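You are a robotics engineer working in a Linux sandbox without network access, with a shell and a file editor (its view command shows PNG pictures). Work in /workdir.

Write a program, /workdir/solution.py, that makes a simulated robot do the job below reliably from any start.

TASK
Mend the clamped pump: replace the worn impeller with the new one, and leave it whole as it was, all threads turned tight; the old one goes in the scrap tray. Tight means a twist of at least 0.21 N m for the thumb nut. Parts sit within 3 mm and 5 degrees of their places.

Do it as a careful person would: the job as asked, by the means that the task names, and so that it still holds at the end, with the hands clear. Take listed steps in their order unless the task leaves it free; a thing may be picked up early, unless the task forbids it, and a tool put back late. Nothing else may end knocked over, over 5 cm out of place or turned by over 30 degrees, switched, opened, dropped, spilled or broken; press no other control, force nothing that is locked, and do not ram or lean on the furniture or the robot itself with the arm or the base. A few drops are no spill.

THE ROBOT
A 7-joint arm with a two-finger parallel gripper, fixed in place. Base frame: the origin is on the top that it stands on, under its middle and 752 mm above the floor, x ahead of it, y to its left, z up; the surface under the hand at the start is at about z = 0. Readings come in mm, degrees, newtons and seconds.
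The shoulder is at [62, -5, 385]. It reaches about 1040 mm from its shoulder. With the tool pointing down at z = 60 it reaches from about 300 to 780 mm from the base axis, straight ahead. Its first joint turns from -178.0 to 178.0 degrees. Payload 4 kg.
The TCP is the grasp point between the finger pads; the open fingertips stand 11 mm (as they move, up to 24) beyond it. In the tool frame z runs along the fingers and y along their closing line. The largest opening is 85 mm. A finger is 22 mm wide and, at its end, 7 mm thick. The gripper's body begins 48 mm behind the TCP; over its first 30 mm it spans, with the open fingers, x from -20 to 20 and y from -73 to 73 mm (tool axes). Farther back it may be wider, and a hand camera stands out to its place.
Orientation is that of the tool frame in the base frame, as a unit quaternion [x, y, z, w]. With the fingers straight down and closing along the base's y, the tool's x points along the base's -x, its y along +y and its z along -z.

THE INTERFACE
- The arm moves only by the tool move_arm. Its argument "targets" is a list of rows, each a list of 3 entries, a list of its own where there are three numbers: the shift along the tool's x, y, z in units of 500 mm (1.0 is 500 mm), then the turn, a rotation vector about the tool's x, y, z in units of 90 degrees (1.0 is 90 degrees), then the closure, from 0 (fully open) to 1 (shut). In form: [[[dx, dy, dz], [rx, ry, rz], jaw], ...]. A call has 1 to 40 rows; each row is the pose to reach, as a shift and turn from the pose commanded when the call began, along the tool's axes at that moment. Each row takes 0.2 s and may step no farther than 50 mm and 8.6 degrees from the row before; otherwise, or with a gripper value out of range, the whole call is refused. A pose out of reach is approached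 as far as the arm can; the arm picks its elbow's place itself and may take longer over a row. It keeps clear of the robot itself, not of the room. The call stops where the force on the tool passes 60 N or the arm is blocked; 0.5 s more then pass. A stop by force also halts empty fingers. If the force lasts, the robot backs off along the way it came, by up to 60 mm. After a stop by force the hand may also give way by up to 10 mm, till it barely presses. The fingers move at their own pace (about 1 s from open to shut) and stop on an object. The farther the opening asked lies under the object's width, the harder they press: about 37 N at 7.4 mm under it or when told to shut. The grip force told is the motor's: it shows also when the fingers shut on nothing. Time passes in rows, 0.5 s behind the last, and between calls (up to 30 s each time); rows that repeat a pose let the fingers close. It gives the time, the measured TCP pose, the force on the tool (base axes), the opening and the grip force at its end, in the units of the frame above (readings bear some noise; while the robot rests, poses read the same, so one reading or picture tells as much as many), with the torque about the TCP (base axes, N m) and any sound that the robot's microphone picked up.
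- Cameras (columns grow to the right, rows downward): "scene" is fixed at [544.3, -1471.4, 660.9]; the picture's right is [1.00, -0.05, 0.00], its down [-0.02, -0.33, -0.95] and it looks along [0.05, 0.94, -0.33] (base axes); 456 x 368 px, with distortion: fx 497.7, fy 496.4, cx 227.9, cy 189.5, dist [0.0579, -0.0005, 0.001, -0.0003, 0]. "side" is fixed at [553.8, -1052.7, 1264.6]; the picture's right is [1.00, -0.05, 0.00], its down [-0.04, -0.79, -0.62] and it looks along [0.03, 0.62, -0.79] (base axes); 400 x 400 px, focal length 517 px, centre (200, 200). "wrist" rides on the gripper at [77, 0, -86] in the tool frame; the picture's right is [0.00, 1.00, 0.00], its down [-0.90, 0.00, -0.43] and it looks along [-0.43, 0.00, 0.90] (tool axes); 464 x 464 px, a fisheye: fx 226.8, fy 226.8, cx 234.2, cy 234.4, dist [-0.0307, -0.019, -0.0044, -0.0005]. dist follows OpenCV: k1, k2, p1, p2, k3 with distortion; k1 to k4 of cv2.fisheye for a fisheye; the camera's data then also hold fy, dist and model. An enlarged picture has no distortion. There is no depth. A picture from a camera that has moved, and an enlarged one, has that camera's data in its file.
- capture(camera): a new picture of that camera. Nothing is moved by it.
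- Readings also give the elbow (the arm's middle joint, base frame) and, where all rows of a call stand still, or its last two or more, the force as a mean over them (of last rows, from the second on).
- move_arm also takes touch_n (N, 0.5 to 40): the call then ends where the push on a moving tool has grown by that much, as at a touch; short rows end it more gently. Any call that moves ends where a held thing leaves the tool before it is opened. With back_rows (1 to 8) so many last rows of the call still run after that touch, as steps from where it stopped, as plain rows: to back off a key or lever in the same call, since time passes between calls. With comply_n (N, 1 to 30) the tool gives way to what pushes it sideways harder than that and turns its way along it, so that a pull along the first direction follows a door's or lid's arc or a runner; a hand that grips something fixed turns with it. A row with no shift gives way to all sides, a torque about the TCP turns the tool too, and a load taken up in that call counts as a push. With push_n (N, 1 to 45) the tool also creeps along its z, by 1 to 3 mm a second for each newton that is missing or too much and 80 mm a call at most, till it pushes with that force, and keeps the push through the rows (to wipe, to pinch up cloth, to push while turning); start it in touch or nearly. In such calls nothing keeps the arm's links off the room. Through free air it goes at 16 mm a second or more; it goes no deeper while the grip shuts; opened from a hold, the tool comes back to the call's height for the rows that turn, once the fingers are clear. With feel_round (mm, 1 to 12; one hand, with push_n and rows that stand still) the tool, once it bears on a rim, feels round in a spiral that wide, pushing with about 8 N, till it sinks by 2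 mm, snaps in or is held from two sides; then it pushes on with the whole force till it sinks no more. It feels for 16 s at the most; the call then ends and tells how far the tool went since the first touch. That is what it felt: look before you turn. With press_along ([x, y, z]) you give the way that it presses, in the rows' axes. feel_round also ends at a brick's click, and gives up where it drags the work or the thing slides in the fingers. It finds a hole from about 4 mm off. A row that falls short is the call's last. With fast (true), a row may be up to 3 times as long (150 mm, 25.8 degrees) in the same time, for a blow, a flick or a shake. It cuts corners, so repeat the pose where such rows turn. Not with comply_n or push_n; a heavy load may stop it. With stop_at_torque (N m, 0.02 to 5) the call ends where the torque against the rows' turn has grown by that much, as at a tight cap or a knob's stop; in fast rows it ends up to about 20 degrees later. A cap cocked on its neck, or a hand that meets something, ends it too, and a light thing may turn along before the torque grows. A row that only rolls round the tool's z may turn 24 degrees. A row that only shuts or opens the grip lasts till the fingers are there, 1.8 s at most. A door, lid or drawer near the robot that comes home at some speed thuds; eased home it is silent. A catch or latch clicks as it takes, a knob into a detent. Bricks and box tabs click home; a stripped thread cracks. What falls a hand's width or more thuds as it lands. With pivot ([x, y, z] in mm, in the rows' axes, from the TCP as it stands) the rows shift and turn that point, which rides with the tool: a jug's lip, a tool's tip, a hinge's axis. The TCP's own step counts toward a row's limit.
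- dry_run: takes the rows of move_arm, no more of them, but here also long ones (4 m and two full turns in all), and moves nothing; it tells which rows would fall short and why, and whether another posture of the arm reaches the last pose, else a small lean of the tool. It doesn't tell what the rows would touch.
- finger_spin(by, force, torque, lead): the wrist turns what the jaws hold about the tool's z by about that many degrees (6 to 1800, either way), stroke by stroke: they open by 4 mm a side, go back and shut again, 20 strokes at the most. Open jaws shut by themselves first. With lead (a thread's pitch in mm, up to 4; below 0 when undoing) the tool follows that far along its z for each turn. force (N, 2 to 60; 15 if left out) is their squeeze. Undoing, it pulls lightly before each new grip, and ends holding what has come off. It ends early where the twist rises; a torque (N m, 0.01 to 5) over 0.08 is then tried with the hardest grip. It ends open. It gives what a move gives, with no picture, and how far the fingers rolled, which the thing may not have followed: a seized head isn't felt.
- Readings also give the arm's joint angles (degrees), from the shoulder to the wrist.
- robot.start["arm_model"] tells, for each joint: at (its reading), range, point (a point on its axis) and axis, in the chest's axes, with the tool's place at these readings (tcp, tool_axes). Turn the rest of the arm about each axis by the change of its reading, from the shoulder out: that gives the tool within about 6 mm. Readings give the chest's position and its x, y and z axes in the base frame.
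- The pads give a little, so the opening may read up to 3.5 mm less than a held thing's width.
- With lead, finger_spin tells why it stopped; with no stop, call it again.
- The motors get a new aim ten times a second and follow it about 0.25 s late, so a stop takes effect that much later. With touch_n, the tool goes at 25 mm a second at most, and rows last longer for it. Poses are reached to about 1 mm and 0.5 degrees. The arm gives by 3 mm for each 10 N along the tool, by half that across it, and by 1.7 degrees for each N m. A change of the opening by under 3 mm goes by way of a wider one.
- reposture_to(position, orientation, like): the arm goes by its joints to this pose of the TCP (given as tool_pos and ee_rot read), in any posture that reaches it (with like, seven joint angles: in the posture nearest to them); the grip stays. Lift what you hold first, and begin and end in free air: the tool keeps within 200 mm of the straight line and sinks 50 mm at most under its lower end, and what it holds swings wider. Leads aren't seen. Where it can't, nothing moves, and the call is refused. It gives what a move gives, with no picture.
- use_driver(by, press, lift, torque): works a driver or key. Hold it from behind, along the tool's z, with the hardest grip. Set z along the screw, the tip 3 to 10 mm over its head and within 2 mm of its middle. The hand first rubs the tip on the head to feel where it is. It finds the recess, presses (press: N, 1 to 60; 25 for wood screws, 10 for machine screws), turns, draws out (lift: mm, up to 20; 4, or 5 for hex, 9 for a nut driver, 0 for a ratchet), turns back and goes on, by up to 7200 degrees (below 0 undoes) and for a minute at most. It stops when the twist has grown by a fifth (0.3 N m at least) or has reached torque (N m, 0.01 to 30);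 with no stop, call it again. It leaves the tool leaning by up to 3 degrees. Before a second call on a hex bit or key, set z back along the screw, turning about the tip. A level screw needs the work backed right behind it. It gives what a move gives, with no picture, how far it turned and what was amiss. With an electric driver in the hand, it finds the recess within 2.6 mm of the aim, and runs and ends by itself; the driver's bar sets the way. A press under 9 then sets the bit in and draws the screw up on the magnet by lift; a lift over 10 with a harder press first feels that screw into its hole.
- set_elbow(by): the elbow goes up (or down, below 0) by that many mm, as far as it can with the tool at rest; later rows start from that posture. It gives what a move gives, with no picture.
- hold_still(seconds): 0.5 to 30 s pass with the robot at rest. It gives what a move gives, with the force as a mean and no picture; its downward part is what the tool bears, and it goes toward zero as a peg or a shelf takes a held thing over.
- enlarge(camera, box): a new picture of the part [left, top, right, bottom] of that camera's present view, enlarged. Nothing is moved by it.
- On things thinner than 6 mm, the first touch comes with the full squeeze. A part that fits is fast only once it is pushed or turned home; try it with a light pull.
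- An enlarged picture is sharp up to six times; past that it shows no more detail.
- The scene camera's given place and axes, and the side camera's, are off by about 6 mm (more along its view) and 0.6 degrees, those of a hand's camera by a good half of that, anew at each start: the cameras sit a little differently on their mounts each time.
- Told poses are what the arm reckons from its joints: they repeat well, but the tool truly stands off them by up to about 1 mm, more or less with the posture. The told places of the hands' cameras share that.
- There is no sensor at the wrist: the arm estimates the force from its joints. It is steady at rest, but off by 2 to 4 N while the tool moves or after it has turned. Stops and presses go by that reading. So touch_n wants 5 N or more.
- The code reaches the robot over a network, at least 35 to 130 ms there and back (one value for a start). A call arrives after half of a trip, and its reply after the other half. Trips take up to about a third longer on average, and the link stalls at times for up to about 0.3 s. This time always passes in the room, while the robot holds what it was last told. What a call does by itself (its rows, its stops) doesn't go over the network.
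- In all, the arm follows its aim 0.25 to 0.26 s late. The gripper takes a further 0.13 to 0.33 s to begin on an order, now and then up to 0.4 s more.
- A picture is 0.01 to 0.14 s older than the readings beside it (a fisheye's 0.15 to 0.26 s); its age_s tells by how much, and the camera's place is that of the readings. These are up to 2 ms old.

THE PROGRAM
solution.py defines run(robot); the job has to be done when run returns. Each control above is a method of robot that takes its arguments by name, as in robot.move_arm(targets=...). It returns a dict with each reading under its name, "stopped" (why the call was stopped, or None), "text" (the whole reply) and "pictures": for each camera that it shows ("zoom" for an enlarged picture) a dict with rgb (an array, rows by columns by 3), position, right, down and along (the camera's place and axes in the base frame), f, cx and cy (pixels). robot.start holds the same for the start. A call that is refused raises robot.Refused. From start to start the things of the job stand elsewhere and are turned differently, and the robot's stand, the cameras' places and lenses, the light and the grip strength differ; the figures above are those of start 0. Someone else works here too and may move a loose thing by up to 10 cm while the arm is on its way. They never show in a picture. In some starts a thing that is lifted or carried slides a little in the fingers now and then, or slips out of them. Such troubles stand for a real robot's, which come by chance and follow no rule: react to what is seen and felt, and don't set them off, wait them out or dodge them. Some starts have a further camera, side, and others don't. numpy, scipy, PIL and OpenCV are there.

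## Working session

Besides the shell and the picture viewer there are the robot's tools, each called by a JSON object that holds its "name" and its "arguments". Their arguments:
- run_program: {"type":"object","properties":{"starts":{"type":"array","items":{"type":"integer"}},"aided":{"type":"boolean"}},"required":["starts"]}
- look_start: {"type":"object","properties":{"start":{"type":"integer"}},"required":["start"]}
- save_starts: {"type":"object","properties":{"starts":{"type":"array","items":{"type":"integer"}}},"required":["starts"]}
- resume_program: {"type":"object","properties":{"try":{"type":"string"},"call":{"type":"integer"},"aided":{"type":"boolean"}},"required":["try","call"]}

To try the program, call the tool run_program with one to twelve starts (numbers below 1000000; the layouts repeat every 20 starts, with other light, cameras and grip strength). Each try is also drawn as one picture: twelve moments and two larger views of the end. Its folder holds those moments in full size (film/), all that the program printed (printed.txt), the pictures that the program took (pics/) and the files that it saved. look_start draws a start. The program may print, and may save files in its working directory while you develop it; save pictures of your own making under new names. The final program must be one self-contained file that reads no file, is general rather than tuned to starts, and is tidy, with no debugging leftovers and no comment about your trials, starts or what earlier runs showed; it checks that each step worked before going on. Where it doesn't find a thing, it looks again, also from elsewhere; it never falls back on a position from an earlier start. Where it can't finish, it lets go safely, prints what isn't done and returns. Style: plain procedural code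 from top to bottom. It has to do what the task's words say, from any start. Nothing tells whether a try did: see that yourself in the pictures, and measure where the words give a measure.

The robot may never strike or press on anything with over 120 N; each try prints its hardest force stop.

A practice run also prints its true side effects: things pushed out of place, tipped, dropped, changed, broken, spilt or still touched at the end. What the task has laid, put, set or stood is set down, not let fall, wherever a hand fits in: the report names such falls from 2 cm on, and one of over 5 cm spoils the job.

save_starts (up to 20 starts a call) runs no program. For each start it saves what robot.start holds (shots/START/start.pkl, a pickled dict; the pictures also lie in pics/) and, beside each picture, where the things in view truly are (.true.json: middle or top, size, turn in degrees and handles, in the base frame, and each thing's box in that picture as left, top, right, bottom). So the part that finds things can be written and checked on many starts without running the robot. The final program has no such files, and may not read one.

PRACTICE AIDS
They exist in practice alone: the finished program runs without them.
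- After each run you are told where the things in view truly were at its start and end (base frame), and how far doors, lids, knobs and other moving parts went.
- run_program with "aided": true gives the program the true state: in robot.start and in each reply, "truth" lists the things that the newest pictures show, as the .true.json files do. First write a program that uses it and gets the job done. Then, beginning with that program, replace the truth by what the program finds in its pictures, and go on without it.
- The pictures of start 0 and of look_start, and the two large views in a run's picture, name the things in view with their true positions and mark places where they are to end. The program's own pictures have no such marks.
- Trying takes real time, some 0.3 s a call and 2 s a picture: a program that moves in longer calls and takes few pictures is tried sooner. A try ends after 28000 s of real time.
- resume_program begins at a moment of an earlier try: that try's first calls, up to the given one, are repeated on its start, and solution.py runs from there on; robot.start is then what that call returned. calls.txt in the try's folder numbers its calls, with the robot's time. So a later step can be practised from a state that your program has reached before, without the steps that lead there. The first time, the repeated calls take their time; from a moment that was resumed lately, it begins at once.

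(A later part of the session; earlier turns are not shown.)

```bash
cd /workdir && cat src/3_scene.py src/4_motion.py
```

```text
# ---------------------------------------------------------------- finding things in wide views

def disc_mean(image, radius):
    kernel = disc(radius).astype(np.float32)
    return cv2.filter2D(image, -1, kernel / kernel.sum())


def pump_candidates(picture):
    """Poses of the cover, best first: two brass nuts a stud spacing apart with a dark lid between."""
    masks = colours(picture)
    grid = level_grid(at_height(picture["position"], COVER_TOP_Z + 13), 520, 2.0)
    brass = sample(picture, masks["brass"], grid)
    likeness = disc_mean(brass, 6) - 0.6 * disc_mean(brass, 14)
    likeness = cv2.GaussianBlur(likeness, (0, 0), 1.5)
    peaks = (likeness == ndimage.maximum_filter(likeness, 11)) & (likeness > 0.3)
    nuts, merits = grid[peaks], likeness[peaks]
    found = []
    for i, j in zip(*np.triu_indices(len(nuts), 1)):
        misfit = abs(level_distance(nuts[i], nuts[j]) - 2 * STUD_OUT)
        if misfit < 16:
            middle = at_height((nuts[i] + nuts[j]) / 2, COVER_TOP_Z)
            other = masks["mat"] | masks["paper"] | masks["brass"]
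            lid = 1 - sample(picture, other, level_grid(middle, 26, 2.0)).mean()
            pose = at_height(middle, DECK_Z), turn(bearing(nuts[i] - nuts[j]) * UP)
            if lid > 0.4:
                found.append((merits[i] + merits[j] + 2 * lid - misfit / 20, pose))
    return [pose for _, pose in sorted(found, key=lambda item: -item[0])[:3]]


def pump_heights(points):
    """How high the pump with its stand rises at these points of the bench."""
    x, y, _ = np.moveaxis((points - state["pump"][0]) @ state["pump"][1].as_matrix(), -1, 0)
    body = (np.hypot(x, y) < 48) | ((abs(x) < 68) & (abs(y) < 15))
    return np.where(body, COVER_TOP_Z + HEIGHT["nut"], 0.0)


def behind_pump(picture, points):
    eye = picture["position"]
    hidden = np.zeros(points.shape[:-1], bool)
    for z in np.arange(30.0, min(225.0, eye[2]), 10.0):
        passing = points + (eye - points) * ((z - points[..., 2:]) / (eye[2] - points[..., 2:]))
        if z > DECK_Z - 15:
            hidden |= pump_heights(passing) > 0
        else:
            hidden |= level_distance(passing, state["pump"][0]) < 45
    return hidden


def patches(picture, kind):
    """Places on the bench where a patch has the colour and about the size of this kind of thing."""
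    colour, z, core, least, most = {"nut": ("brass", 10, 4, 220, 1300),
                                    "impeller": ("brass", 8, 8, 1300, 4500),
                                    "cover": ("grey", 25, 22, 3000, 13000),
                                    "tray": ("red", 28, 25, 15000, 32000)}[kind]
    masks = colours(picture)
    masks["grey"] = ~(masks["mat"] | masks["red"] | masks["brass"])
    grid = level_grid(at_height(picture["position"], z), min(1.6 * picture["position"][2], 700), 2.0)
    mask = (sample(picture, masks[colour], grid) > 0.5) & ~behind_pump(picture, grid)
    mask = ndimage.binary_fill_holes(mask) if kind == "tray" else mask
    mask = cv2.morphologyEx(mask.astype(np.uint8), cv2.MORPH_CLOSE, disc(2))
    labels, count = ndimage.label(cv2.morphologyEx(mask, cv2.MORPH_OPEN, disc(core / 2)))
    ground = sample(picture, masks["mat"] | masks["red"], grid)
    found = []
    for label in range(1, count + 1):
        patch = labels == label
        if least < 4 * patch.sum() < most:
            around = cv2.dilate(patch.astype(np.uint8), disc(8)).astype(bool) & ~patch
            place = at_height(grid[patch].mean(0), 0)
            if ground[around].mean() > 0.25 and level_distance(place, SHOULDER) < 950:
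                found.append((place, grid[patch][:, :2]))
    return found


# ---------------------------------------------------------------- the map of free space

def carve(picture):
    """Mark as empty all space through which this camera sees the mat."""
    mat = colours(picture)["mat"].astype(np.uint8)
    mat = cv2.morphologyEx(mat, cv2.MORPH_OPEN, disc(4))
    if picture.get("model") != "fisheye":
        mat = cv2.erode(mat, disc(5))
    for layer, z in zip(state["filled"], state["layers"]):
        layer &= sample(picture, mat, state["cells"] + z * UP) < 0.9


def extent(name):
    """The radius and the height that a loose thing takes up on the bench."""
    return (RADIUS[KIND[name]], HEIGHT[KIND[name]]) if name in KIND else (105.0, 35.0)


def height_map(ignore=()):
    """How high anything may stand on each cell, leaving out the named loose things."""
    filled, cells = state["filled"], state["cells"]
    heights = filled[0] * (filled * (state["layers"][:, None, None] + 10)).max(0)
    for name, (place, _) in state["places"].items():
        if name not in ignore:
            radius, height = extent(name)
            under = level_distance(cells, place) < radius + CELL / 2
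            heights[under] = np.maximum(heights[under], height)
    stand = ((cells[..., :2] > STAND_LOW) & (cells[..., :2] < STAND_HIGH)).all(-1)
    heights[stand] = STAND_TOP
    return np.maximum(heights, pump_heights(cells)) if "pump" in state else heights


def note_place(name, pose):
    """Remember where a loose thing lies, and take it out of the map of the fixed things."""
    state["places"][name] = pose
    state["filled"][:, level_distance(state["cells"], pose[0]) < extent(name)[0] + 15] = False


def hand_clearance(pose, opening, columns):
    """The least distance from the hand, taken as a chain of balls, to these columns (x, y, top)."""
    side = opening / 2
    balls = np.array([[0, side + 4, 12, 12], [0, side + 12, -12, 16], [0, side + 22, -45, 24],
                      [50, 28, -145, 24], [0, 0, -85, 42], [0, 0, -130, 42], [0, 0, -180, 42],
                      [0, 0, -240, 45], [0, 0, -310, 62], [75, 0, -90, 22], [-38, 0, -88, 22]])
    balls = np.vstack([balls, balls[:4] * [1, -1, 1, 1]])
    offsets = (pose[0] + pose[1].apply(balls[:, :3]))[:, None] - columns
    offsets[..., 2] = np.maximum(offsets[..., 2], 0)
    return (np.linalg.norm(offsets, axis=2) - balls[:, 3:]).min(initial=100.0)


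def columns_near(place, ignore):
    heights = height_map(ignore)
    near = (heights > 12) & (level_distance(state["cells"], place) < 330)
    return state["cells"][near] + heights[near, None] * UP


def free_spot(name):
    """Bare mat near the pump, well within reach, with room for the part and the hand."""
    cells, heights = state["cells"], height_map([name])
    room = CELL * ndimage.distance_transform_edt(heights == 0) - RADIUS[KIND[name]]
    hand_room = CELL * ndimage.distance_transform_edt(heights < 70)
    out = level_distance(cells, SHOULDER)
    cost = (level_distance(cells, state["pump"][0]) + 0.5 * level_distance(cells, tool()[0])
            + 4 * np.maximum(0, 70 - room) + 4 * np.maximum(0, 150 - hand_room)
            + 3 * np.maximum(0, abs(out - 500) - 100))
    cost[(room < 30) | (hand_room < 110) | (out < 320) | (out > 690)] = np.inf
    if not np.isfinite(cost.min()):
        raise Stuck(f"there is no free place for the {name}")
    return cells[np.unravel_index(cost.argmin(), cost.shape)].copy()


# ---------------------------------------------------------------- moving the arm

def tool():
    reading = state["reading"]
    return np.array(reading["tool_pos"], float), Rotation.from_quat(reading["ee_rot"])


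def azimuth(point):
    return bearing(point - SHOULDER)


def present_twist():
    position, rotation = state["aim"]
    last_joint = state["reading"]["joint angles"][6]
    return last_joint + wrap(tilt_and_yaw(rotation, -UP)[1] - azimuth(position) - last_joint)


def wrist_distance(pose):
    return np.linalg.norm(pose[0] - HAND * pose[1].apply(UP) - SHOULDER)


def within_reach(pose):
    """The pose, leaning outward as much as the arm needs to get there."""
    for _ in range(60):
        if wrist_distance(pose) <= REACH:
            break
        pose = pose[0], turn(direction(azimuth(pose[0]) - 90.0)) * pose[1]
    return pose


def jaw_for(opening):
    return float(np.clip(1 - opening / 85.0, 0, 1))


def use(control, **arguments):
    """Run one of the robot's own motions and take the aim from where it ends."""
    state["reading"] = getattr(state["robot"], control)(**arguments)
    state["aim"] = tool()
    return state["reading"]


def has_width_of(name):
    return abs(state["reading"]["finger_gap"] - GRIP_WIDTH[KIND[name]]) < 3.0


def send(path, jaws, loaded, options):
    """One move_arm call. Rows count from the commanded pose, so that is tracked as the aim."""
    back = invert(state["aim"])
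    steps = [compose(back, pose) for pose in path]
    rows = [[(shift / 500).tolist(), (rotation.as_rotvec(degrees=True) / 90).tolist(), jaw]
            for (shift, rotation), jaw in zip(steps, jaws)]
    for before, row in zip(rows, rows[1:]):
        vector = np.array(row[1])
        if np.linalg.norm(vector - before[1]) > 2:
            row[1] = (vector * (1 - 4 / np.linalg.norm(vector))).tolist()
    reply = use("move_arm", targets=rows, **options)
    state["jaw"] = jaws[-1]
    if reply["stopped"] or "out of reach" in reply["text"]:
        return False
    shift, rotation = compose(invert(path[-1]), tool())
    trust = 0.0 if loaded else 0.35 if np.linalg.norm(shift) < 2.0 else 0.9
    state["aim"] = compose(path[-1], (trust * shift, turn(trust * rotation.as_rotvec(degrees=True))))
    return True


def follow(path, jaws=None, loaded=False, **options):
    """Go through the poses; tell whether the last was reached. Loaded: the hand bears on something."""
    jaws = jaws or [state["jaw"]] * len(path)
    for first in range(0, len(path), 40):
        arrived = send(path[first:first + 40], jaws[first:first + 40], loaded, options)
        if state["held"] and not arrived and "force" not in (state["reading"]["stopped"] or ""):
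            send([state["aim"]] * 3, [1.0] * 3, True, {})
        if state["held"] and state["reading"]["finger_gap"] < 4.0:
            state["held"] = None
            raise Slipped
        if not arrived:
            return False
    return True


def line(start, end, step):
    vector = (end[1] * start[1].inv()).as_rotvec(degrees=True)
    count = int(max(np.linalg.norm(end[0] - start[0]) / step, np.linalg.norm(vector) / 7.5)) + 1
    return [(start[0] + share * (end[0] - start[0]), turn(share * vector) * start[1])
            for share in np.arange(1, count + 1) / count]


def raised(pose, by):
    return pose[0] + by * UP, pose[1]


def move(pose, step=20.0):
    if not follow(line(state["aim"], pose, step)):
        raise Stuck("the arm was stopped on its way")


def rest(loaded=False):
    follow([state["aim"]], loaded=loaded)


def set_jaw(jaw):
    follow([state["aim"]], [jaw], loaded=True)


def settle(pose):
    """Go to a pose nearby and nudge the hand until it stands there closely."""
    move(pose)
    for _ in range(5):
        if level_distance(tool()[0], pose[0]) < 0.4:
            break
        move(pose)


def lower(pose, force, past=3.0, near=1.0):
    """Go down to a little past the pose, unless something bears first; the height left over it."""
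    for _ in range(4):
        before = tool()[0][2]
        start = at_height(pose[0], state["aim"][0][2]), pose[1]
        through = follow(line(start, raised(pose, -past), 3.0), loaded=True, touch_n=force)
        left = tool()[0][2] - pose[0][2]
        if through or left < near or before - tool()[0][2] < 0.7:
            break
    return left


def rise(by, step=10.0):
    move(within_reach(raised(state["aim"], by)), step)


def lift_elbow():
    """Bring the elbow back over the arm if it has wandered to one side."""
    elbow = np.array(state["reading"]["elbow"]) - SHOULDER
    sideways = elbow @ direction(azimuth(tool()[0]) + 90.0)
    if abs(sideways) > 120 + 1.2 * abs(present_twist()):
        use("set_elbow", by=300)


def travel(goal):
    """Go to a pose in an arc about the robot, just high enough over what stands on the way."""
    start = state["aim"]
    shares = np.linspace(0, 1, 41)
    sweep = wrap(azimuth(goal[0])) - wrap(azimuth(start[0]))
    angles = azimuth(start[0]) + shares * sweep
    radii = np.interp(shares, [0, 1], level_distance([start[0], goal[0]], SHOULDER))
    points = at_height(SHOULDER, 0) + radii[:, None] * direction(angles)

    heights = height_map().astype(np.float32)
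    hang = GRIP_Z[KIND[state["held"]]] + 4 if state["held"] else FINGERTIP
    needed = np.maximum(cv2.dilate(heights, disc(8)) + hang, cv2.dilate(heights, disc(12)) - 60) + 18
    index = np.rint((points[:, :2] + MAP_HALF) / CELL).astype(int)
    z = np.maximum(needed[index[:, 0], index[:, 1]], hang + 55)
    z[0], z[-1] = max(z[0], start[0][2]), max(z[-1], goal[0][2])
    z = np.minimum(np.maximum.accumulate(z), np.maximum.accumulate(z[::-1])[::-1])

    (tilt_from, heading), (tilt_to, goal_heading) = [tilt_and_yaw(p[1], -UP) for p in (start, goal)]
    swing = wrap(goal_heading - azimuth(goal[0])) - present_twist() + sweep
    corners = np.vstack([start[0], points + z[:, None] * UP, goal[0]])
    progress = np.concatenate([[0], shares, [1]])
    effort = np.maximum(np.linalg.norm(np.diff(corners, axis=0), axis=1) / (30 if state["held"] else 42),
                        np.diff(progress) * (abs(swing) + np.linalg.norm(tilt_to - tilt_from)) / 7.0)
    effort = np.concatenate([[0], np.cumsum(effort + 1e-6)])
    path = [start]
    for done in np.linspace(0, effort[-1], int(effort[-1]) + 2)[1:]:
        share = np.interp(done, effort, progress)
        position = np.array([np.interp(done, effort, column) for column in corners.T])
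        rotation = turn(tilt_from + share * (tilt_to - tilt_from)) * facing(heading + share * swing)
        path += line(path[-1], within_reach((position, rotation)), 45.0)
    if not follow(path[1:]):
        raise Stuck("the arm was stopped on its way")


def take_posture():
    """Bring the arm into its plain posture: elbow on top, hand down, camera on the far side."""
    angle, out, z = azimuth(tool()[0]), 440.0, 430.0
    position = at_height(SHOULDER, z) + out * direction(angle)
    up = z + HAND - SHOULDER[2]
    span = np.hypot(out, up)
    elbow = np.degrees(np.arccos((span ** 2 - UPPER_ARM ** 2 - FOREARM ** 2) / (2 * UPPER_ARM * FOREARM)))
    shoulder = np.degrees(np.arctan2(out, up) - np.arcsin(FOREARM * np.sin(np.radians(elbow)) / span))
    try:
        use("reposture_to", position=position.tolist(), orientation=facing(angle).as_quat().tolist(),
            like=[float(joint) for joint in (angle, shoulder, 0, elbow, 0, 180 - shoulder - elbow, 0)])
    except state["robot"].Refused:
        travel((position, facing(angle)))
        use("set_elbow", by=300)


# ---------------------------------------------------------------- looking with the hand camera

def labelled(picture):
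    return dict(picture, tool=tool(), gap=state["reading"]["finger_gap"])


def wide_view():
    picture = labelled(state["robot"].capture(camera="wrist")["pictures"]["wrist"])
    picture = remounted(picture, state["mount_error"])
    carve(picture)
    return picture


def raw_close_up(kind, pose, margin):
    """An enlarged picture, with the camera's data as told, of where a part of this kind would be."""
    first = state["first_picture"]
    shift, rotation = compose(tool(), invert(first["tool"]))
    camera = dict(first, position=shift + rotation.apply(first["position"]),
                  **{axis: rotation.apply(first[axis]) for axis in ("right", "down", "along")})
    camera = remounted(camera, state["mount_error"])
    pixels = project(camera, pose[0] + pose[1].apply(OUTLINE[kind][:, :3]))
    size = min(first["rgb"].shape[:2])
    half = np.ptp(pixels, axis=0).max() / 2 + margin * pixels_per_mm(camera, pose[0])
    half = np.clip(half, size / 12, size / 4)
    middle = np.clip((pixels.min(0) + pixels.max(0)) / 2, half, size - half)
    box = [int(value) for value in (*(middle - half), *(middle + half))]
    return labelled(state["robot"].enlarge(camera="wrist", box=box)["pictures"]["zoom"])


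def close_up(kind, pose, margin=8.0):
    return remounted(raw_close_up(kind, pose, margin), state["mount_error"])


def viewpoint(place, z, twist=0.0, back=CAMERA_OUT):
    """A hand pose at this height that has the camera about over the place."""
    heading = azimuth(place) + twist
    position = at_height(place, z) - back * direction(heading)
    farthest = np.sqrt(REACH ** 2 - (z + HAND - SHOULDER[2]) ** 2) - 15
    out = np.clip(level_distance(position, SHOULDER), 310, farthest)
    return at_height(SHOULDER, z) + out * direction(azimuth(position)), facing(heading)


def yawed(rotation, kind):
    """The rotation turned about its own axis through all yaws in which the part looks different."""
    yaws = {"cover": np.arange(-90, 90, 3), "impeller": np.arange(-30, 30, 6)}.get(kind, [0])
    return [rotation * turn(yaw * UP) for yaw in yaws]


def fit_upright(picture, kind, guess, reach):
    """The pose of a part that stands upright near the guess and at its height, or None."""
    pose = search(picture, OUTLINE[kind], guess, reach, yawed(guess[1], kind))
    loose, quality = refine(picture, OUTLINE[kind], pose, np.array([3, 3, 0.5, 0.2, 0.2, 5]))
    if quality < 0.55 or abs(loose[0][2] - guess[0][2]) > 5 or tilt_angle(loose[1]) > 4:
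        return None
    eye, top = picture["position"], OUTLINE[kind][:, 2].max() * UP
    ray = loose[0] + loose[1].apply(top) - eye
    place = eye + ray * (guess[0][2] + top[2] - eye[2]) / ray[2] - top
    return place, turn(tilt_and_yaw(loose[1])[1] * UP)


def calibrate(pictures, pose):
    """Fit the camera's mounting error and the cover's pose to views of the cover from several sides."""
    doubt = np.concatenate([[3, 3, 4, 0.4, 0.4, 0.4], [20, 20, 5],
                            np.tile([0.2, 0.2, 0.2, 0.05, 0.05, 0.05], len(pictures))])

    def unpacked(change):
        change = change * doubt
        views = [remounted(picture, change[:6] + own)
                 for picture, own in zip(pictures, change[9:].reshape(-1, 6))]
        return views, (pose[0] + [change[6], change[7], 0], turn(change[8] * UP) * pose[1])

    def residuals(change):
        views, cover = unpacked(change)
        errors = [softened(edge_errors(view, found, cover), scale) for view, found in zip(views, edges)]
        return np.concatenate([np.concatenate(errors) * scale / 0.25, change])

    edges = []
    for picture in pictures:
        near = [pose[1] * turn(yaw * UP) for yaw in np.arange(-6, 7, 2)]
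        seen = search(picture, OUTLINE["cover"], pose, 20, near)
        seen, quality = refine(picture, OUTLINE["cover"], seen, np.array([4, 4, 4, 1, 1, 3]))
        if quality < 0.5:
            return False
        edges.append(find_edges(picture, OUTLINE["cover"], seen, 0.5))
    change = np.zeros(len(doubt))
    for scale in (10.0, 0.25):
        change = least_squares(residuals, change, max_nfev=12).x
    state["mount_error"], state["pump"] = (change * doubt)[:6], unpacked(change)[1]
    return abs(change[9:]).max() < 8
```

```bash
cd /workdir && cat src/5_handle.py src/6_job.py; cat dev/build.sh dev/res.py; ls dev
```

```text
def sight_pump():
    """The cover's rough pose if the hand camera sees it from here."""
    for guess in pump_candidates(wide_view()):
        picture = close_up("cover", guess, 20)
        near = [guess[1] * turn(yaw * UP) for yaw in np.arange(-12, 13, 3)]
        pose = search(picture, OUTLINE["cover"], guess, 15, near)
        pose, quality = refine(picture, OUTLINE["cover"], pose, np.array([4, 4, 2, 0.3, 0.3, 3]))
        if quality > 0.5:
            return at_height(pose[0], DECK_Z), turn(tilt_and_yaw(pose[1])[1] * UP)
    return None


def find_pump():
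    """Find the pump, then measure it and the hand camera's mounting from several sides."""
    pose = sight_pump()
    take_posture()
    home = azimuth(tool()[0])
    for swing in (0, 30, -30, 60, -60, 100, -100, 140, -140):
        if pose is None and abs(home + swing) < 165:
            travel(viewpoint(SHOULDER + 560 * direction(home + swing), 400.0))
            rest()
            pose = sight_pump()
        if pose is not None:
            state["pump"], pictures = pose, []
            for z, twist, back in ((370, 0, 77), (315, 95, 0), (265, 0, 77), (255, -95, 0)):
                travel(viewpoint(pose[0], z, twist + swing / 10, back))
                rest()
                wide_view()
                pictures.append(raw_close_up("cover", pose, 12))
            if calibrate(pictures, pose):
                return
            pose = None
    raise Stuck("the pump was not found")


def stud(name):
    """The foot of this nut's stud."""
    side = 1 if name == "first nut" else -1
    return state["pump"][0] + state["pump"][1].apply([side * STUD_OUT, 0, 0])


# ---------------------------------------------------------------- loose things on the bench

def tray_in(picture):
    """The pose of the tray's floor if all of the tray shows in this wide view."""
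    for _, points in patches(picture, "tray"):
        middle, (length, width), angle = cv2.minAreaRect(points.astype(np.float32))
        if width > length:
            length, width, angle = width, length, angle + 90
        if 150 < length < 185 and 120 < width < 155:
            return at_height(middle, 4.0), turn(angle * UP)
    return None


def part_in(picture, name):
    """The pose of a part that shows in this wide view: the likeliest patch that proves to be it."""
    kind, known = KIND[name], state["places"]
    last = known.get(name, (tool()[0], turn(0 * UP)))
    others = [pose[0] for other, pose in known.items() if other != name and KIND.get(other) == kind]
    places = [place for place, _ in patches(picture, kind)
              if all(level_distance(place, other) > 22 for other in others)]
    for place in sorted(places, key=lambda place: level_distance(place, last[0]))[:3]:
        guess = place, last[1]
        pose = fit_upright(close_up(kind, guess, 25), kind, guess, 25)
        if pose is not None:
            return pose
    return None


def look_for(name):
    """Find a loose thing: from here, then from over where it was, then from all round the pump."""
    last = state["places"].get(name, state["pump"])[0]
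    views = [viewpoint(last, 300.0, twist) for twist in (0, 100, -100)]
    views += [viewpoint(state["pump"][0] + 230 * direction(azimuth(state["pump"][0]) + angle), 320.0, twist)
              for angle, twist in ((70, 70), (-70, -70), (-130, -60), (130, 60))]
    for view in [None] + views:
        if view is not None:
            travel(view)
        rest()
        picture = wide_view()
        pose = tray_in(picture) if name == "tray" else part_in(picture, name)
        if pose is not None:
            note_place(name, pose)
            return pose
    raise Stuck(f"the {name} was not found")


def best_hand(point, headings, opening, ignore, leans=(0,)):
    """The pose of the hand at this point that has room and reach with the least lean and twist."""
    columns = columns_near(point, ignore)
    best, best_merit = None, -np.inf
    for heading in headings:
        twist = abs(wrap(heading - azimuth(point)))
        for lean in leans:
            pose = point + 11 * abs(np.sin(np.radians(lean))) * UP, facing(heading, lean)
            pose = pose[0] - FINGERTIP * pose[1].apply(UP), pose[1]
            if twist <= MAX_TWIST and wrist_distance(raised(pose, 40)) <= REACH:
                room = hand_clearance(pose, opening, columns)
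                merit = min(room, 30) + 4 * min(room, 10) - 0.08 * twist - abs(lean) - 20 * (lean != 0)
                if merit > best_merit:
                    best, best_merit = pose, merit
    if best is None:
        raise Stuck("a part lies out of reach")
    return best


def grasp_for(name, pose):
    kind = KIND[name]
    yaw = tilt_and_yaw(pose[1])[1]
    headings = [yaw + 90, yaw - 90] if kind == "cover" else azimuth(pose[0]) + np.arange(-120, 121, 15)
    return best_hand(pose[0] + (GRIP_Z[kind] - FINGERTIP) * UP, headings, GRIP_WIDTH[kind] + 18,
                     [name, "tray"], (0, 8, -8, 14, -14, 20, -20, 26, -26, 33, 40))


def take_hold(name, pose):
    """Shut the fingers on the part that is at this pose; open them again if it isn't between them."""
    set_jaw(1.0)
    if not has_width_of(name):
        rest(loaded=True)
    if not has_width_of(name):
        set_jaw(jaw_for(max(GRIP_WIDTH[KIND[name]], state["reading"]["finger_gap"]) + 18))
        return False
    state["held"], state["grip"] = name, compose(invert(tool()), pose)
    state["places"].pop(name, None)
    return True


def let_go(room=14.0):
    state["held"] = None
    set_jaw(jaw_for(state["reading"]["finger_gap"] + room))


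def pick_up(name):
    """Grip a part on the bench, having looked at it from just above; tell whether the hand is upright."""
    kind = KIND[name]
    pose = state["places"].get(name) or look_for(name)
    for _ in range(8):
        state["jaw"] = jaw_for(GRIP_WIDTH[kind] + 18)
        hover = raised(grasp_for(name, pose), 55)
        travel(hover)
        lift_elbow()
        rest()
        seen = fit_upright(close_up(kind, pose, 18), kind, pose, 18)
        if seen is None:
            pose = look_for(name)
            continue
        pose = seen
        note_place(name, pose)
        grasp = grasp_for(name, pose)
        if level_distance(grasp[0], hover[0]) > 8 or (grasp[1] * hover[1].inv()).magnitude() > 0.3:
            continue
        move(raised(grasp, 22))
        if lower(grasp, 10, past=0) < 2.0 and take_hold(name, pose):
            rise(15, 5.0)
            return tilt_angle(grasp[1]) > 177
        rise(50)
    raise Stuck(f"the {name} could not be gripped")


def check_grip():
    """Measure how the held part now sits in the fingers; tell whether it could be made out."""
    kind = KIND[state["held"]]
    rest()
    outline, guess = OUTLINE[kind], compose(tool(), state["grip"])
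    picture = close_up(kind, guess)
    pose = search(picture, outline, guess, 6, yawed(guess[1], kind) if kind != "cover" else [guess[1]])
    pose, quality = refine(picture, outline, pose, np.array([3, 3, 3, 4, 4, 4]))
    if quality < 0.7:
        for pivot in (8, -8, 16, -16, 25, -25):
            tipped = turn(pivot * tool()[1].apply([0, 1, 0])) * guess[1]
            trial = search(picture, outline, guess, 10, yawed(tipped, kind) if kind != "cover" else [tipped])
            trial = refine(picture, outline, trial, np.array([4, 4, 4, 5, 5, 5]), (2.0, 1.2, 0.8, 0.5))
            pose, quality = max((pose, quality), trial, key=lambda result: result[1])
    if quality < 0.5:
        return False
    state["grip"] = compose(invert(tool()), pose)
    return True


def hand_for(place, heading):
    """The pose of the hand, with about this heading, that stands the held part upright at the place."""
    rotation = facing(heading)
    rotation = turn(-tilt_of((rotation * state["grip"][1]).apply(UP))) * rotation
    return place - rotation.apply(state["grip"][0]), rotation


def aligned_hand(pose, period):
    """The least twisted pose of the hand that puts the held part at a pose that repeats by period."""
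    ahead = azimuth(pose[0])
    yaw = tilt_and_yaw(hand_for(pose[0], ahead)[1] * state["grip"][1])[1]
    return hand_for(pose[0], ahead + wrap(tilt_and_yaw(pose[1])[1] - yaw, period))


def set_down(place, heading):
    """From over the place, stand the held part there and let go, if it comes to bear at that height."""
    name = state["held"]
    check_grip()
    hand = hand_for(place, heading)
    move(within_reach(raised(hand, 45)))
    if lower(hand, 7, past=6, near=2) > 4.5:
        rise(30)
        return False
    yaw = tilt_and_yaw(compose(tool(), state["grip"])[1])[1]
    let_go()
    note_place(name, (place, turn(yaw * UP)))
    rise(45, 15.0)
    return True


def park(name):
    """Stand the held part on a free spot of the mat."""
    for attempt in range(4):
        spot = free_spot(name)
        travel(raised(hand_for(spot, azimuth(spot)), 60))
        lift_elbow()
        if set_down(spot, azimuth(spot)):
            return
        state["places"][f"obstacle {attempt}"] = spot, turn(0 * UP)
    raise Stuck(f"the {name} could not be set down")


def fetch(name):
    """End up holding the part with the hand upright, moving it to a better place first if need be."""
    for _ in range(3):
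        if state["held"] == name or pick_up(name):
            return
        park(name)
    raise Stuck(f"the {name} could not be gripped from above")


# ---------------------------------------------------------------- taking the pump apart

def spiral(pose, axis, angle, climb):
    """Poses that turn the hand about a vertical axis and lift it by climb on the way."""
    upright = tilt_angle(pose[1]) > 179.9 and level_distance(pose[0], axis) < 0.01
    count = int(abs(angle) / (22.0 if upright else 8.0)) + 1
    turns = [(share, turn(share * angle * UP)) for share in np.arange(1, count + 1) / count]
    return [(axis + spin.apply(pose[0] - axis) + share * climb * UP, spin * pose[1]) for share, spin in turns]


def roll(angle, first_jaw, end):
    """Set the fingers, roll the hand about its own axis by the angle, and go on to the end pose."""
    start = state["aim"]
    count = int(abs(angle) / 23.0) + 1
    path = [(start[0], start[1] * turn(-share * angle * UP)) for share in np.arange(count + 1) / count]
    path += line(path[-1], end, 10.0)
    if not follow(path, [first_jaw] * len(path), loaded=first_jaw == 1.0):
        raise Stuck("the hand was stopped while turning a nut")


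def nut_hand(name, z, twist):
    """The pose of the hand on a nut whose foot is at this height of its stud."""
    return at_height(stud(name), z + GRIP_Z["nut"]), facing(azimuth(stud(name)) + twist)


def draw_off(name, clear_z):
    """Lift the held part gently until its foot is at this height."""
    for _ in range(4):
        goal = raised(state["aim"], clear_z - compose(tool(), state["grip"])[0][2])
        if follow(line(state["aim"], goal, 5.0), touch_n=25):
            return
    raise Stuck(f"the {name} does not come off")


def unscrew(name):
    """Turn a nut off its stud, pulling lightly after each stroke to feel whether it is free."""
    z, opened = COVER_TOP_Z, jaw_for(GRIP_WIDTH["nut"] + 11)
    state["jaw"] = opened
    hand = nut_hand(name, z, -STROKE / 2)
    travel(raised(hand, 35))
    settle(raised(hand, 18))
    if lower(hand, 10, past=0) > 2.0:
        raise Stuck(f"the fingers do not fit round the {name}")
    for _ in range(16):
        z += PITCH * STROKE / 360
        hand = nut_hand(name, z, STROKE / 2)
        roll(STROKE, 1.0, raised(hand, 4))
        if not has_width_of(name):
            raise Slipped
        if tool()[0][2] - hand[0][2] > 2.4:
            state["held"] = name
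            state["grip"] = compose(invert(hand), (at_height(stud(name), z), turn(0 * UP)))
            draw_off(name, STUD_TOP_Z + 12)
            return
        follow([hand], loaded=True)
        roll(-STROKE, opened, nut_hand(name, z, -STROKE / 2))
    raise Stuck(f"the {name} does not come off its thread")


def lift_off(name, pose, heading):
    """Grip the cover or the impeller where it sits on the pump and lift it clear of the studs."""
    kind = KIND[name]
    state["jaw"] = jaw_for(GRIP_WIDTH[kind] + 16)
    hand = pose[0] + GRIP_Z[kind] * UP, facing(heading)
    travel((at_height(hand[0], 265), hand[1]))
    lift_elbow()
    settle(raised(hand, 18))
    if lower(hand, 10, past=0) > 2.0 or not take_hold(name, pose):
        raise Stuck(f"the {name} could not be gripped on the pump")
    draw_off(name, STUD_TOP_Z + 10 if kind == "cover" else SHAFT_TOP_Z + 8)


def remove_nut(name):
    if name in state["places"]:
        fetch(name)
    else:
        unscrew(name)
    park(name)


def remove_cover(name):
    pump = state["pump"]
    ahead = azimuth(pump[0])
    if name in state["places"]:
        fetch(name)
    else:
        lift_off(name, pump, ahead + wrap(tilt_and_yaw(pump[1])[1] + 90 - ahead, 180))
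    park(name)


def measure_shaft():
    """Look straight down into the worn impeller's bore to learn how the hexagonal shaft is turned."""
    pump = state["pump"]
    state["jaw"] = jaw_for(50)
    for twist in (0, 50, -50):
        travel(viewpoint(pump[0], 262, twist, 65))
        rest()
        pose = fit_upright(close_up("seal", pump, 5), "impeller", pump, 5)
        if pose is not None:
            state["shaft"] = pump[0], pose[1]
            return
    raise Stuck("the worn impeller was not seen on its shaft")


def tray_is_at(picture, tray):
    inside = level_grid(31 * UP, 1.0, 0.05) * [72, 57, 1]
    points = tray[0] + inside @ tray[1].as_matrix().T
    masks = colours(picture)
    return sample(picture, masks["mat"], points).mean() < 0.01 < sample(picture, masks["red"], points).mean()


def scrap(name):
    """Stand the held part in the tray, toward its far side if the tray is close to the robot."""
    tray = state["places"]["tray"]
    for _ in range(5):
        spots = tray[0] + tray[1].apply([[x, y, 0] for x in (0, -15, 15, -30, 30) for y in (0, -16, 16)])
        place = max(spots, key=lambda spot: min(level_distance(spot, SHOULDER), 310)
                    - max(level_distance(spot, SHOULDER), 680) + min(level_distance(spot, state["pump"][0]), 170))
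        hand = best_hand(place + (GRIP_Z[KIND[name]] - FINGERTIP) * UP, azimuth(place) + np.arange(-90, 91, 15),
                         35, ["tray"], (0, 4, 8, 12, 16, 22, 30))
        travel(raised(hand, 60))
        lift_elbow()
        rest()
        if tray_is_at(wide_view(), tray) and lower(hand, 7, past=8, near=2) < 16:
            let_go()
            note_place(name, (place, turn(0 * UP)))
            rise(60, 15.0)
            return
        rise(50)
        tray = look_for("tray")
    raise Stuck(f"the {name} could not be put in the tray")


def remove_impeller(name):
    if name in state["places"]:
        fetch(name)
    else:
        measure_shaft()
        lift_off(name, state["shaft"], azimuth(state["shaft"][0]))
    scrap(name)


# ---------------------------------------------------------------- putting it together

def nudges():
    """Level offsets to try in turn when a part doesn't go on."""
    return [0 * UP] * 2 + [size * direction(angle) for size in (1.1, 2.2) for angle in (0, 180, 90, 270)]


def slide_on(name, hand_at, top_z, seat_z, force):
    """Lower the held part over shaft or studs until its foot is at seat_z. hand_at gives the hand there."""
    travel(raised(hand_at(), STUD_TOP_Z + 25 - seat_z))
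    lift_elbow()
    move(raised(hand_at(), top_z + 9 - seat_z))
    for nudge in nudges():
        check_grip()
        hand = hand_at()
        hand = hand[0] + hand[1].apply(nudge), hand[1]
        settle(raised(hand, top_z + 4 - seat_z))
        if abs(lower(hand, force, past=5, near=1.5)) < 2.0:
            return
        move(raised(hand, top_z + 7 - seat_z), 5.0)
    raise Stuck(f"the {name} does not go on")


def sits_at(kind, pose):
    """Whether the camera sees a part of this kind seated at the pose."""
    rest()
    seen = fit_upright(close_up(kind, pose), kind, pose, 6)
    return seen is not None and level_distance(seen[0], pose[0]) < 1.2


def fit_impeller(name):
    fetch(name)
    slide_on(name, lambda: aligned_hand(state["shaft"], 60), SHAFT_TOP_Z, DECK_Z, 15)
    let_go()
    rise(40)
    if not sits_at("impeller", state["shaft"]):
        raise Stuck("the new impeller is not seated")


def fit_cover(name):
    fetch(name)
    slide_on(name, lambda: aligned_hand(state["pump"], 180), STUD_TOP_Z, DECK_Z, 15)
    let_go()
    rise(35)
    if not sits_at("cover", state["pump"]):
        raise Stuck("the cover is not seated")


def start_thread(name):
    """Set the held nut on its stud and turn it under a light push until a pull no longer lifts it."""
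    axis, advance = at_height(stud(name), THREAD_Z), PITCH * STROKE / 360
    for push in (1.5, 2.5, 3.5, 3.5):
        slide_on(name, lambda: hand_for(axis, azimuth(axis) + STROKE / 2), STUD_TOP_Z, THREAD_Z, 10)
        bearing_z, pressed = tool()[0][2], raised(state["aim"], -push)
        follow([pressed] + spiral(pressed, axis, -STROKE, -advance), loaded=True)
        turned = at_height(state["aim"][0], bearing_z - advance), state["aim"][1]
        follow([raised(turned, 4)], loaded=True)
        if tool()[0][2] - turned[0][2] < 2.4:
            follow([turned], loaded=True)
            let_go(11)
            return THREAD_Z - advance
        draw_off(name, STUD_TOP_Z + 12)
    raise Stuck(f"the {name} does not take its thread")


def resisting_twist(name):
    """The twist that a seated nut stands, read as its drop at the wrist when the fingers let go."""
    position, rotation = nut_hand(name, COVER_TOP_Z, 0)
    roll(-present_twist(), jaw_for(GRIP_WIDTH["nut"] + 11), (position, rotation))
    settle((position, rotation))
    set_jaw(1.0)
    readings = [state["reading"]["wrist_torque"][2]]
    for angle in np.arange(2.5, 21, 2.5):
        follow([(position, turn(-angle * UP) * rotation)], loaded=True)
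        readings.append(state["reading"]["wrist_torque"][2])
        if readings[-1] - readings[0] > TIGHT_TORQUE:
            break
    let_go(11)
    return max(readings) - state["reading"]["wrist_torque"][2]


def tighten(name):
    for _ in range(4):
        roll(-present_twist(), jaw_for(GRIP_WIDTH["nut"] + 11), nut_hand(name, COVER_TOP_Z + 0.5, 0))
        use("finger_spin", by=720, lead=PITCH, force=15, torque=TIGHT_TORQUE)
        if resisting_twist(name) > LEAST_TORQUE:
            return
    raise Stuck(f"the {name} does not get tight")


def fit_nut(name):
    fetch(name)
    z, advance = start_thread(name), PITCH * STROKE / 360
    while z - advance > COVER_TOP_Z + 0.3:
        roll(STROKE, jaw_for(GRIP_WIDTH["nut"] + 11), nut_hand(name, z, STROKE / 2))
        z -= advance
        roll(-STROKE, 1.0, nut_hand(name, z, -STROKE / 2))
    tighten(name)
    rise(30)
    if not sits_at("nut", (at_height(stud(name), COVER_TOP_Z), turn(0 * UP))):
        raise Stuck(f"the {name} is not down on the cover")


# ---------------------------------------------------------------- the job

def begin(robot):
    state.clear()
    state.update(robot=robot, reading=robot.start, jaw=0.0, held=None, places={}, mount_error=np.zeros(6),
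                 cells=level_grid(0 * UP, MAP_HALF, CELL), layers=np.arange(0.0, TALLEST, 20.0))
    state["aim"] = tool()
    state["first_picture"] = labelled(robot.start["pictures"]["wrist"])
    state["filled"] = np.ones((len(state["layers"]), *state["cells"].shape[:2]), bool)
    for picture in robot.start["pictures"].values():
        carve(picture)


def recover(name):
    """Find a part that has left the fingers."""
    state["held"] = None
    set_jaw(jaw_for(50))
    rise(40)
    state["places"][name] = at_height(tool()[0], 0), turn(0 * UP)
    look_for(name)


def run(robot):
    begin(robot)
    find_pump()
    look_for("new impeller")
    look_for("tray")
    for step, name in ((remove_nut, "first nut"), (remove_nut, "second nut"), (remove_cover, "cover"),
                       (remove_impeller, "worn impeller"), (fit_impeller, "new impeller"),
                       (fit_cover, "cover"), (fit_nut, "first nut"), (fit_nut, "second nut")):
        for _ in range(5):
            try:
                step(name)
                break
            except Slipped:
                recover(name)
    rise(60, 20.0)
# build.sh [final | extra-file]
cd /workdir; cat src/[0-9]*.py > solution.py
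if [ "$1" != final ]; then cat dev/trace.py $1 >> solution.py; fi
python3 -c "import runpy; runpy.run_path('/workdir/solution.py')"

def shot(tag,pic):
    _pk.dump((pic,_T['truth']),open(f'shot_{tag}.pkl','wb'))
def true_place(word,near):
    c=[np.array(t['centre']) for t in _T['truth'] if word in t['name'] and 'centre' in t]
    return min(c,key=lambda p:level_distance(p,near))
def views(tag,kind,word,near):
    state['jaw']=0.0
    travel(viewpoint(near,300)); rest(); shot(tag+'_wide',wide_view())
    c=true_place(word,near); print('TRUE',tag,[t for t in _T['truth'] if word in t['name']])
    g=(c-HEIGHT[kind]/2*UP,turn(0*UP))
    shot(tag+'_far',close_up(kind,g,25))
    for tw in (0,110,-110):
        travel(viewpoint(c,c[2]+125,tw,10)); rest(); shot(f'{tag}_{tw}',close_up(kind,g,25))
def tip(name,lean0,lean1,z,spot,h=None):
    pose=state['places'][name]; kind=KIND[name]
    h=azimuth(pose[0])-90 if h is None else h
    R=facing(h,lean0); s,c=abs(np.sin(np.radians(lean0))),np.cos(np.radians(lean0))
    hand=(pose[0]+(GRIP_Z[kind]-24+8*c+11*s)*UP-16*R.apply(UP),R)
    state['jaw']=jaw_for(GRIP_WIDTH[kind]+18)
    travel(raised(hand,50)); lower(hand,12,past=0); take_hold(name,pose); rise(90)
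    h=azimuth(spot)-90
    travel((at_height(spot,150),facing(h,0)))
    move((at_height(spot,150),facing(h,lean1))); move((at_height(spot,z),facing(h,lean1)))
    let_go(40); rise(100); move((state['aim'][0],facing(h)))
def run(robot):
    _resume(robot, '/workdir/runs/008_start1/state_146.pkl', 146)
    try:
        for name,spot in (('new impeller',[330,-480,0.]),):
            spot=np.array(spot); fetch(name); travel(raised(hand_for(spot,azimuth(spot)),60)); set_down(spot,azimuth(spot))
        tip('new impeller',42,-78,62,np.array([150,-540,0.])); views('imp_down','impeller','new',[150,-540,0.])
        tip('first nut',40,-52,26,np.array([250,-380,0.])); views('nut_side','nut','nut',[250,-380,0.])
        name='second nut'; spot=np.array([330,-480,0.]); fetch(name); travel(raised(hand_for(spot,azimuth(spot)),60)); set_down(spot,azimuth(spot))
        tip('second nut',42,-78,45,np.array([400,-440,0.])); views('nut_down','nut','nut',[400,-440,0.])
        name='cover'; spot=np.array([290,-510,0.]); fetch(name); travel(raised(hand_for(spot,azimuth(spot)-90),60)); set_down(spot,azimuth(spot)-90)
        tip('cover',48,-80,62,np.array([100,-420,0.]),azimuth(spot)-90); views('cover_down','cover','cover',[100,-420,0.])
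        travel(viewpoint(np.array([600,-150,0.]),330)); rest()
        shot('leaflet',state['robot'].enlarge(camera='scene',box=[290,130,456,310])['pictures']['zoom'])
        _pk.dump({k: v for k, v in state.items() if k != 'robot'}, open(f"state_{_T['n']}.pkl", 'wb'))
    finally: print(' '*2000)
base.py
build.sh
cal1.py
cal2.py
cal3.py
fits.py
geo.py
mont.py
out.sh
res.py
shots.py
t1.py
t2.py
t3.py
t4.py
trace.py
util.py
```

```bash
cd /workdir && cat dev/trace.py dev/util.py dev/fits.py dev/shots.py; ls runs; cat runs/011_start11/log.txt | tail -60
```

```text
# ==== development tracing
import pickle as _pk, time as _time, sys as _sys
np.set_printoptions(precision=2, suppress=True, linewidth=200)
_T = {'n': 0, 'depth': 0, 't0': _time.time(), 'truth': None, 'fits': []}
def _fmt(v):
    if isinstance(v, Rotation):
        up = UP if v.apply(UP)[2] > 0 else -UP
        t, y = tilt_and_yaw(v, up); return f"<{'u' if up[2]>0 else 'd'} {y:.1f} t{t[0]:.1f},{t[1]:.1f}>"
    if isinstance(v, dict): return f"pic{v.get('n','')}"
    if isinstance(v, np.ndarray): return '[' + ' '.join(f'{x:.1f}' for x in v.ravel()) + ']' if v.size < 8 else 'arr'
    if isinstance(v, (tuple, list)): return '(' + ' '.join(_fmt(x) for x in v) + ')' if len(v) < 5 else f'list{len(v)}'
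    if isinstance(v, (float, np.floating)): return f'{v:.2f}'
    return 'fn' if callable(v) else str(v)
def _wrapf(name, enter=False, save=False):
    if name not in globals(): return
    f = globals()[name]
    def g(*a, **k):
        if save:
            _pk.dump({k_: v for k_, v in state.items() if k_ != 'robot'}, open(f"state_{_T['n']}.pkl", 'wb'))
        if enter: print(f"> {name} {_fmt(a)} #{_T['n']} t={state['reading']['t']} real={_time.time()-_T['t0']:.0f}")
        try: r = f(*a, **k)
        except Exception as e:
            if enter: print(f"! {name} {type(e).__name__} {e}")
            raise
        if r is not None: print(f"= {name} {_fmt(a) if not enter else ''} -> {_fmt(r)}")
        if name == 'check_grip':
            print('= grip', _fmt(state['grip']), 'part', _fmt(compose(tool(), state['grip'])), _truth(state['held']))
        if name == 'calibrate': print('= mount', state['mount_error'], _fmt(state['pump']))
        return r
    globals()[name] = g
def _truth(name):
    return [(t['name'], t['centre'], t['yaw'], t.get('tilt')) for t in _T['truth'] or [] if name and name.split()[-1] in t['name'] and 'centre' in t]
class _Robot:
    def __init__(s, r): s.r = r; s.start = r.start; s.Refused = r.Refused
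    def __getattr__(s, n):
        def g(**k):
            r = getattr(s.r, n)(**k); _T['n'] += 1
            if r.get('pictures'):
                _T['truth'] = r.get('truth')
                for p in r['pictures'].values(): p['n'] = _T['n']
            if 'tool_pos' in r:
                extra = [l for l in r['text'].split('\n') if not l.startswith(('t:', 'tool_pos', 'ee_rot', 'ft_force', 'wrist_t', 'finger_gap', 'gripper_f', 'joint', 'chest', 'elbow', 'mean force'))]
                extra = ' | '.join(extra).replace("the force on the tool changed by as much as was asked; the commanded pose now lies on the row's line, as far along as the tool got", 'touch')
                print(f"   #{_T['n']} {n[:6]}{len(k.get('targets', []))} t={r['t']} {_fmt((np.array(r['tool_pos']), Rotation.from_quat(r['ee_rot'])))} F{_fmt(np.array(r['ft_force']))} Tz{r['wrist_torque'][2]} g{r['finger_gap']}/{r['gripper_force']:.0f} q{np.round(r['joint angles']).astype(int).tolist()} ez{r['elbow'][2]:.0f} {extra}")
            return r
        return g
def _install():
    for n in ('find_pump remove_nut remove_cover remove_impeller fit_impeller fit_cover fit_nut recover tighten turn_upright').split(): _wrapf(n, True, True)
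    for n in ('look_for pick_up park unscrew lift_off scrap slide_on set_down draw_off start_thread run_down give_up').split(): _wrapf(n, True)
    for n in ('sight_pump calibrate fit_upright check_grip lower sits_at free_spot tray_in tray_is_at take_hold resisting_twist').split(): _wrapf(n)
    f = refine
    def g(picture, outline, pose, *a, **k):
        r = f(picture, outline, pose, *a, **k)
        kind = ([n for n, o in OUTLINE.items() if o is outline] + ['?'])[0]
        print(f"  . refine pic{picture.get('n')} {kind} {_fmt(r)}")
        _pk.dump((picture, kind, pose, r, _sys._getframe(1).f_code.co_name, _T['truth']), open(f"fit_{picture.get('n', 0):04d}.pkl", 'wb'))
        return r
    globals()['refine'] = g
_run = run
def run(robot):
    _install()
    import io, contextlib, traceback
    with open('log.txt', 'w', buffering=1) as f, contextlib.redirect_stdout(f):
        try: _run(_Robot(robot))
        except Exception: print('CRASH', traceback.format_exc())
    L = open('log.txt').read().split('\n')
    print('\n'.join([l[:110] for l in L if l.startswith(('!', '= resis', 'CRASH')) or l[:1] not in ' >='][-8:]))
    print('real time', round(_time.time() - _T['t0']))
def _resume(robot, file, n):
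    _install(); _T['n'] = n
    state.update(_pk.load(open(file, 'rb'))); state['robot'] = _Robot(robot)
import json, glob, pickle, numpy as np, cv2, sys
sys.path.insert(0,'/workdir'); sys.path.insert(0,'/workdir/dev')
from scipy.spatial.transform import Rotation as Rot
np.set_printoptions(precision=2, suppress=True, linewidth=170)
def load(f):
    f=f[:-4] if f.endswith('.png') else f
    p=json.load(open(f+'.json'))
    for k in ('position','right','down','along','dist'):
        if k in p: p[k]=np.array(p[k],float)
    p['rgb']=cv2.imread(f+'.png')[...,::-1].copy()
    return p
def corr(p,e):
    R=np.stack([p['right'],p['down'],p['along']],1)
    q=dict(p); q['position']=p['position']+R@e[:3]
    R=R@Rot.from_rotvec(e[3:6],degrees=True).as_matrix()
    q['right'],q['down'],q['along']=R.T
    return q
def grid(ims,ncol,out,g=1.0):
    ims=[(np.dstack([i]*3) if i.ndim==2 else i) for i in ims]
    h=max(i.shape[0] for i in ims); w=max(i.shape[1] for i in ims)
    ims=[np.pad(i,((0,h-i.shape[0]),(0,w-i.shape[1]),(0,0))) for i in ims]
    while len(ims)%ncol: ims.append(ims[0]*0)
    im=np.vstack([np.hstack(ims[i:i+ncol]) for i in range(0,len(ims),ncol)])
    im=(255*(np.clip(im,0,255)/255.)**g).astype(np.uint8)
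    cv2.imwrite(out,im[...,::-1])
def src(*names):
    g={}
    exec(''.join(open(f).read() for f in sorted(glob.glob('/workdir/src/[0-9]*.py')) if not names or f.split('/')[-1][0] in names),g)
    return g
def addtool(p,gap):
    Rc=np.stack([p['right'],p['down'],p['along']],1)
    a=np.radians(25.44); M=np.array([[0,1,0],[-np.cos(a),0,-np.sin(a)],[-np.sin(a),0,np.cos(a)]]).T
    R=Rot.from_matrix(Rc@M.T); p['tool']=(p['position']-R.apply([77.3,0,-85.5]),R); p['gap']=gap
    return p
def overlay(g,p,kind,pose,txt=''):
    im=(255*(p['rgb']/255.)**.75).astype(np.uint8)
    rows=g['visible_edges'](p,g['OUTLINE'][kind],pose)
    if len(rows):
      for u,v in g['edge_pixels'](p,rows,pose)[0]: cv2.circle(im,(int(round(u*8)),int(round(v*8))),7,(255,0,255),-1,cv2.LINE_AA,3)
    cv2.putText(im,txt,(3,14),0,0.5,(255,255,0),1)
    return im
# fits.py out ncol files...   overlay of saved fits
from util import *
g=src('1','2')
ims=[]
for f in sys.argv[3:]:
    p,kind,guess,r,caller,truth=pickle.load(open(f,'rb'))
    im=overlay(g,p,kind,r[0],f"{f.split('/')[-2][4:]} {p.get('n')} {caller} {r[1]:.2f}") if kind in g['OUTLINE'] and not __import__('os').environ.get('RAW') else (255*(p['rgb']/255.)**.7).astype(np.uint8)
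    ims.append(cv2.resize(im,(400,400),interpolation=cv2.INTER_AREA))
grid(ims,int(sys.argv[2]),sys.argv[1])
from util import *
ims=[]
S=int(sys.argv[3])
for f in sys.argv[4:]:
    p,truth=pickle.load(open(f,'rb'))
    im=cv2.resize((255*(p['rgb']/255.)**.65).astype(np.uint8),(S,S),interpolation=cv2.INTER_CUBIC)
    cv2.putText(im,f.split('shot_')[-1][:-4],(3,14),0,0.5,(255,255,0),1); ims.append(im)
grid(ims,int(sys.argv[2]),sys.argv[1])
002_start0
003_start1
004_start1
005_start1
006_start1
007_start1
007_start15
008_start1
008_start15
009_start1
010_start1
011_start0
011_start10
011_start11
011_start12
011_start2
011_start3
011_start4
011_start5
011_start6
011_start7
011_start8
011_start9
012_start1
013_start1
014_start1
   #76 move_a1 t=167.9 ([120.6 -360.5 299.7] <d -80.2 t-0.1,-0.2>) F[-0.2 -0.5 1.2] Tz-0.05 g49.9/0 q[-125, 27, -62, 109, 28, 60, -29] ez761 
   #78 move_a16 t=172.2 ([62.4 -462.0 299.6] <d 19.9 t0.1,0.2>) F[0.1 1.1 1.7] Tz0.12 g49.9/0 q[-130, 52, -80, 91, 52, 82, 65] ez648 
   #79 move_a1 t=173.0 ([62.4 -462.2 300.0] <d 19.8 t0.1,0.2>) F[0.6 0.6 1.7] Tz0.08 g49.9/0 q[-130, 52, -81, 91, 52, 82, 65] ez649 
   #81 move_a30 t=180.2 ([211.3 -435.8 300.5] <d 179.7 t0.0,0.0>) F[2.0 0.1 1.6] Tz-0.07 g49.9/0 q[-91, 30, -30, 92, 16, 63, -124] ez752 
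   #82 move_a1 t=181.0 ([210.8 -436.1 300.5] <d 179.7 t0.0,0.0>) F[1.7 -0.3 1.5] Tz-0.08 g49.9/0 q[-91, 30, -30, 92, 16, 63, -124] ez752 
   #84 move_a27 t=187.4 ([263.7 -555.4 320.5] <d 7.2 t0.2,-0.2>) F[-0.4 -0.2 0.7] Tz0.01 g49.9/0 q[-94, 57, -68, 58, 51, 91, 49] ez618 
   #85 move_a1 t=188.2 ([263.7 -555.1 320.3] <d 7.1 t0.2,-0.1>) F[-1.3 -0.8 0.5] Tz0.03 g49.9/0 q[-94, 57, -68, 58, 51, 91, 49] ez618 
   #87 move_a26 t=194.6 ([-13.9 -587.4 319.7] <d -174.3 t-0.3,-0.2>) F[2.8 -1.2 1.8] Tz-0.07 g49.9/0 q[-112, 47, -35, 59, 25, 81, -92] ez676 
   #88 move_a1 t=195.4 ([-13.5 -587.4 319.9] <d -174.2 t-0.3,-0.2>) F[3.2 -1.0 2.0] Tz-0.05 g49.9/0 q[-112, 47, -35, 59, 25, 81, -92] ez676 
   #90 move_a6 t=197.7 ([-0.1 -351.3 320.5] <d -170.2 t-0.0,0.3>) F[0.9 -2.0 1.5] Tz-0.16 g49.9/0 q[-135, 17, -44, 109, 14, 60, -86] ez788 
   #91 move_a1 t=198.5 ([0.2 -351.9 320.6] <d -170.2 t0.1,0.2>) F[1.4 -0.5 0.2] Tz-0.13 g49.9/0 q[-135, 18, -44, 108, 14, 60, -86] ez787 
   #93 move_a25 t=204.6 ([197.7 -329.4 320.4] <d 3.4 t-0.2,-0.1>) F[-0.7 0.3 1.4] Tz-0.01 g49.9/0 q[-121, 41, -88, 108, 42, 74, 24] ez709 
   #94 move_a1 t=205.4 ([197.6 -329.5 320.3] <d 3.3 t-0.2,-0.2>) F[-1.2 0.3 1.8] Tz0.0 g49.9/0 q[-121, 41, -87, 108, 42, 74, 24] ez709 
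! look_for Stuck the first nut was not found
! recover Stuck the first nut was not found
CRASH Traceback (most recent call last):
  File "solution.py", line 1284, in run
    step(name)
    ~~~~^^^^^^
  File "solution.py", line 1311, in g
    try: r = f(*a, **k)
             ~^^^^^^^^^
  File "solution.py", line 1084, in remove_nut
    park(name)
    ~~~~^^^^^^
  File "solution.py", line 1311, in g
    try: r = f(*a, **k)
             ~^^^^^^^^^
  File "solution.py", line 990, in park
    travel(raised(hand_for(spot, azimuth(spot)), 60))
    ~~~~~~^^^^^^^^^^^^^^^^^^^^^^^^^^^^^^^^^^^^^^^^^^^
  File "solution.py", line 666, in travel
    if not follow(path[1:]):
           ~~~~~~^^^^^^^^^^
  File "solution.py", line 573, in follow
    raise Slipped
<run_path>.Slipped

During handling of the above exception, another exception occurred:

Traceback (most recent call last):
  File "solution.py", line 1354, in run
    try: _run(_Robot(robot))
         ~~~~^^^^^^^^^^^^^^^
  File "solution.py", line 1287, in run
    recover(name)
    ~~~~~~~^^^^^^
  File "solution.py", line 1311, in g
    try: r = f(*a, **k)
             ~^^^^^^^^^
  File "solution.py", line 1271, in recover
    look_for(name)
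    ~~~~~~~~^^^^^^
  File "solution.py", line 1311, in g
    try: r = f(*a, **k)
             ~^^^^^^^^^
  File "solution.py", line 861, in look_for
    raise Stuck(f"the {name} was not found")
<run_path>.Stuck: the first nut was not found
```

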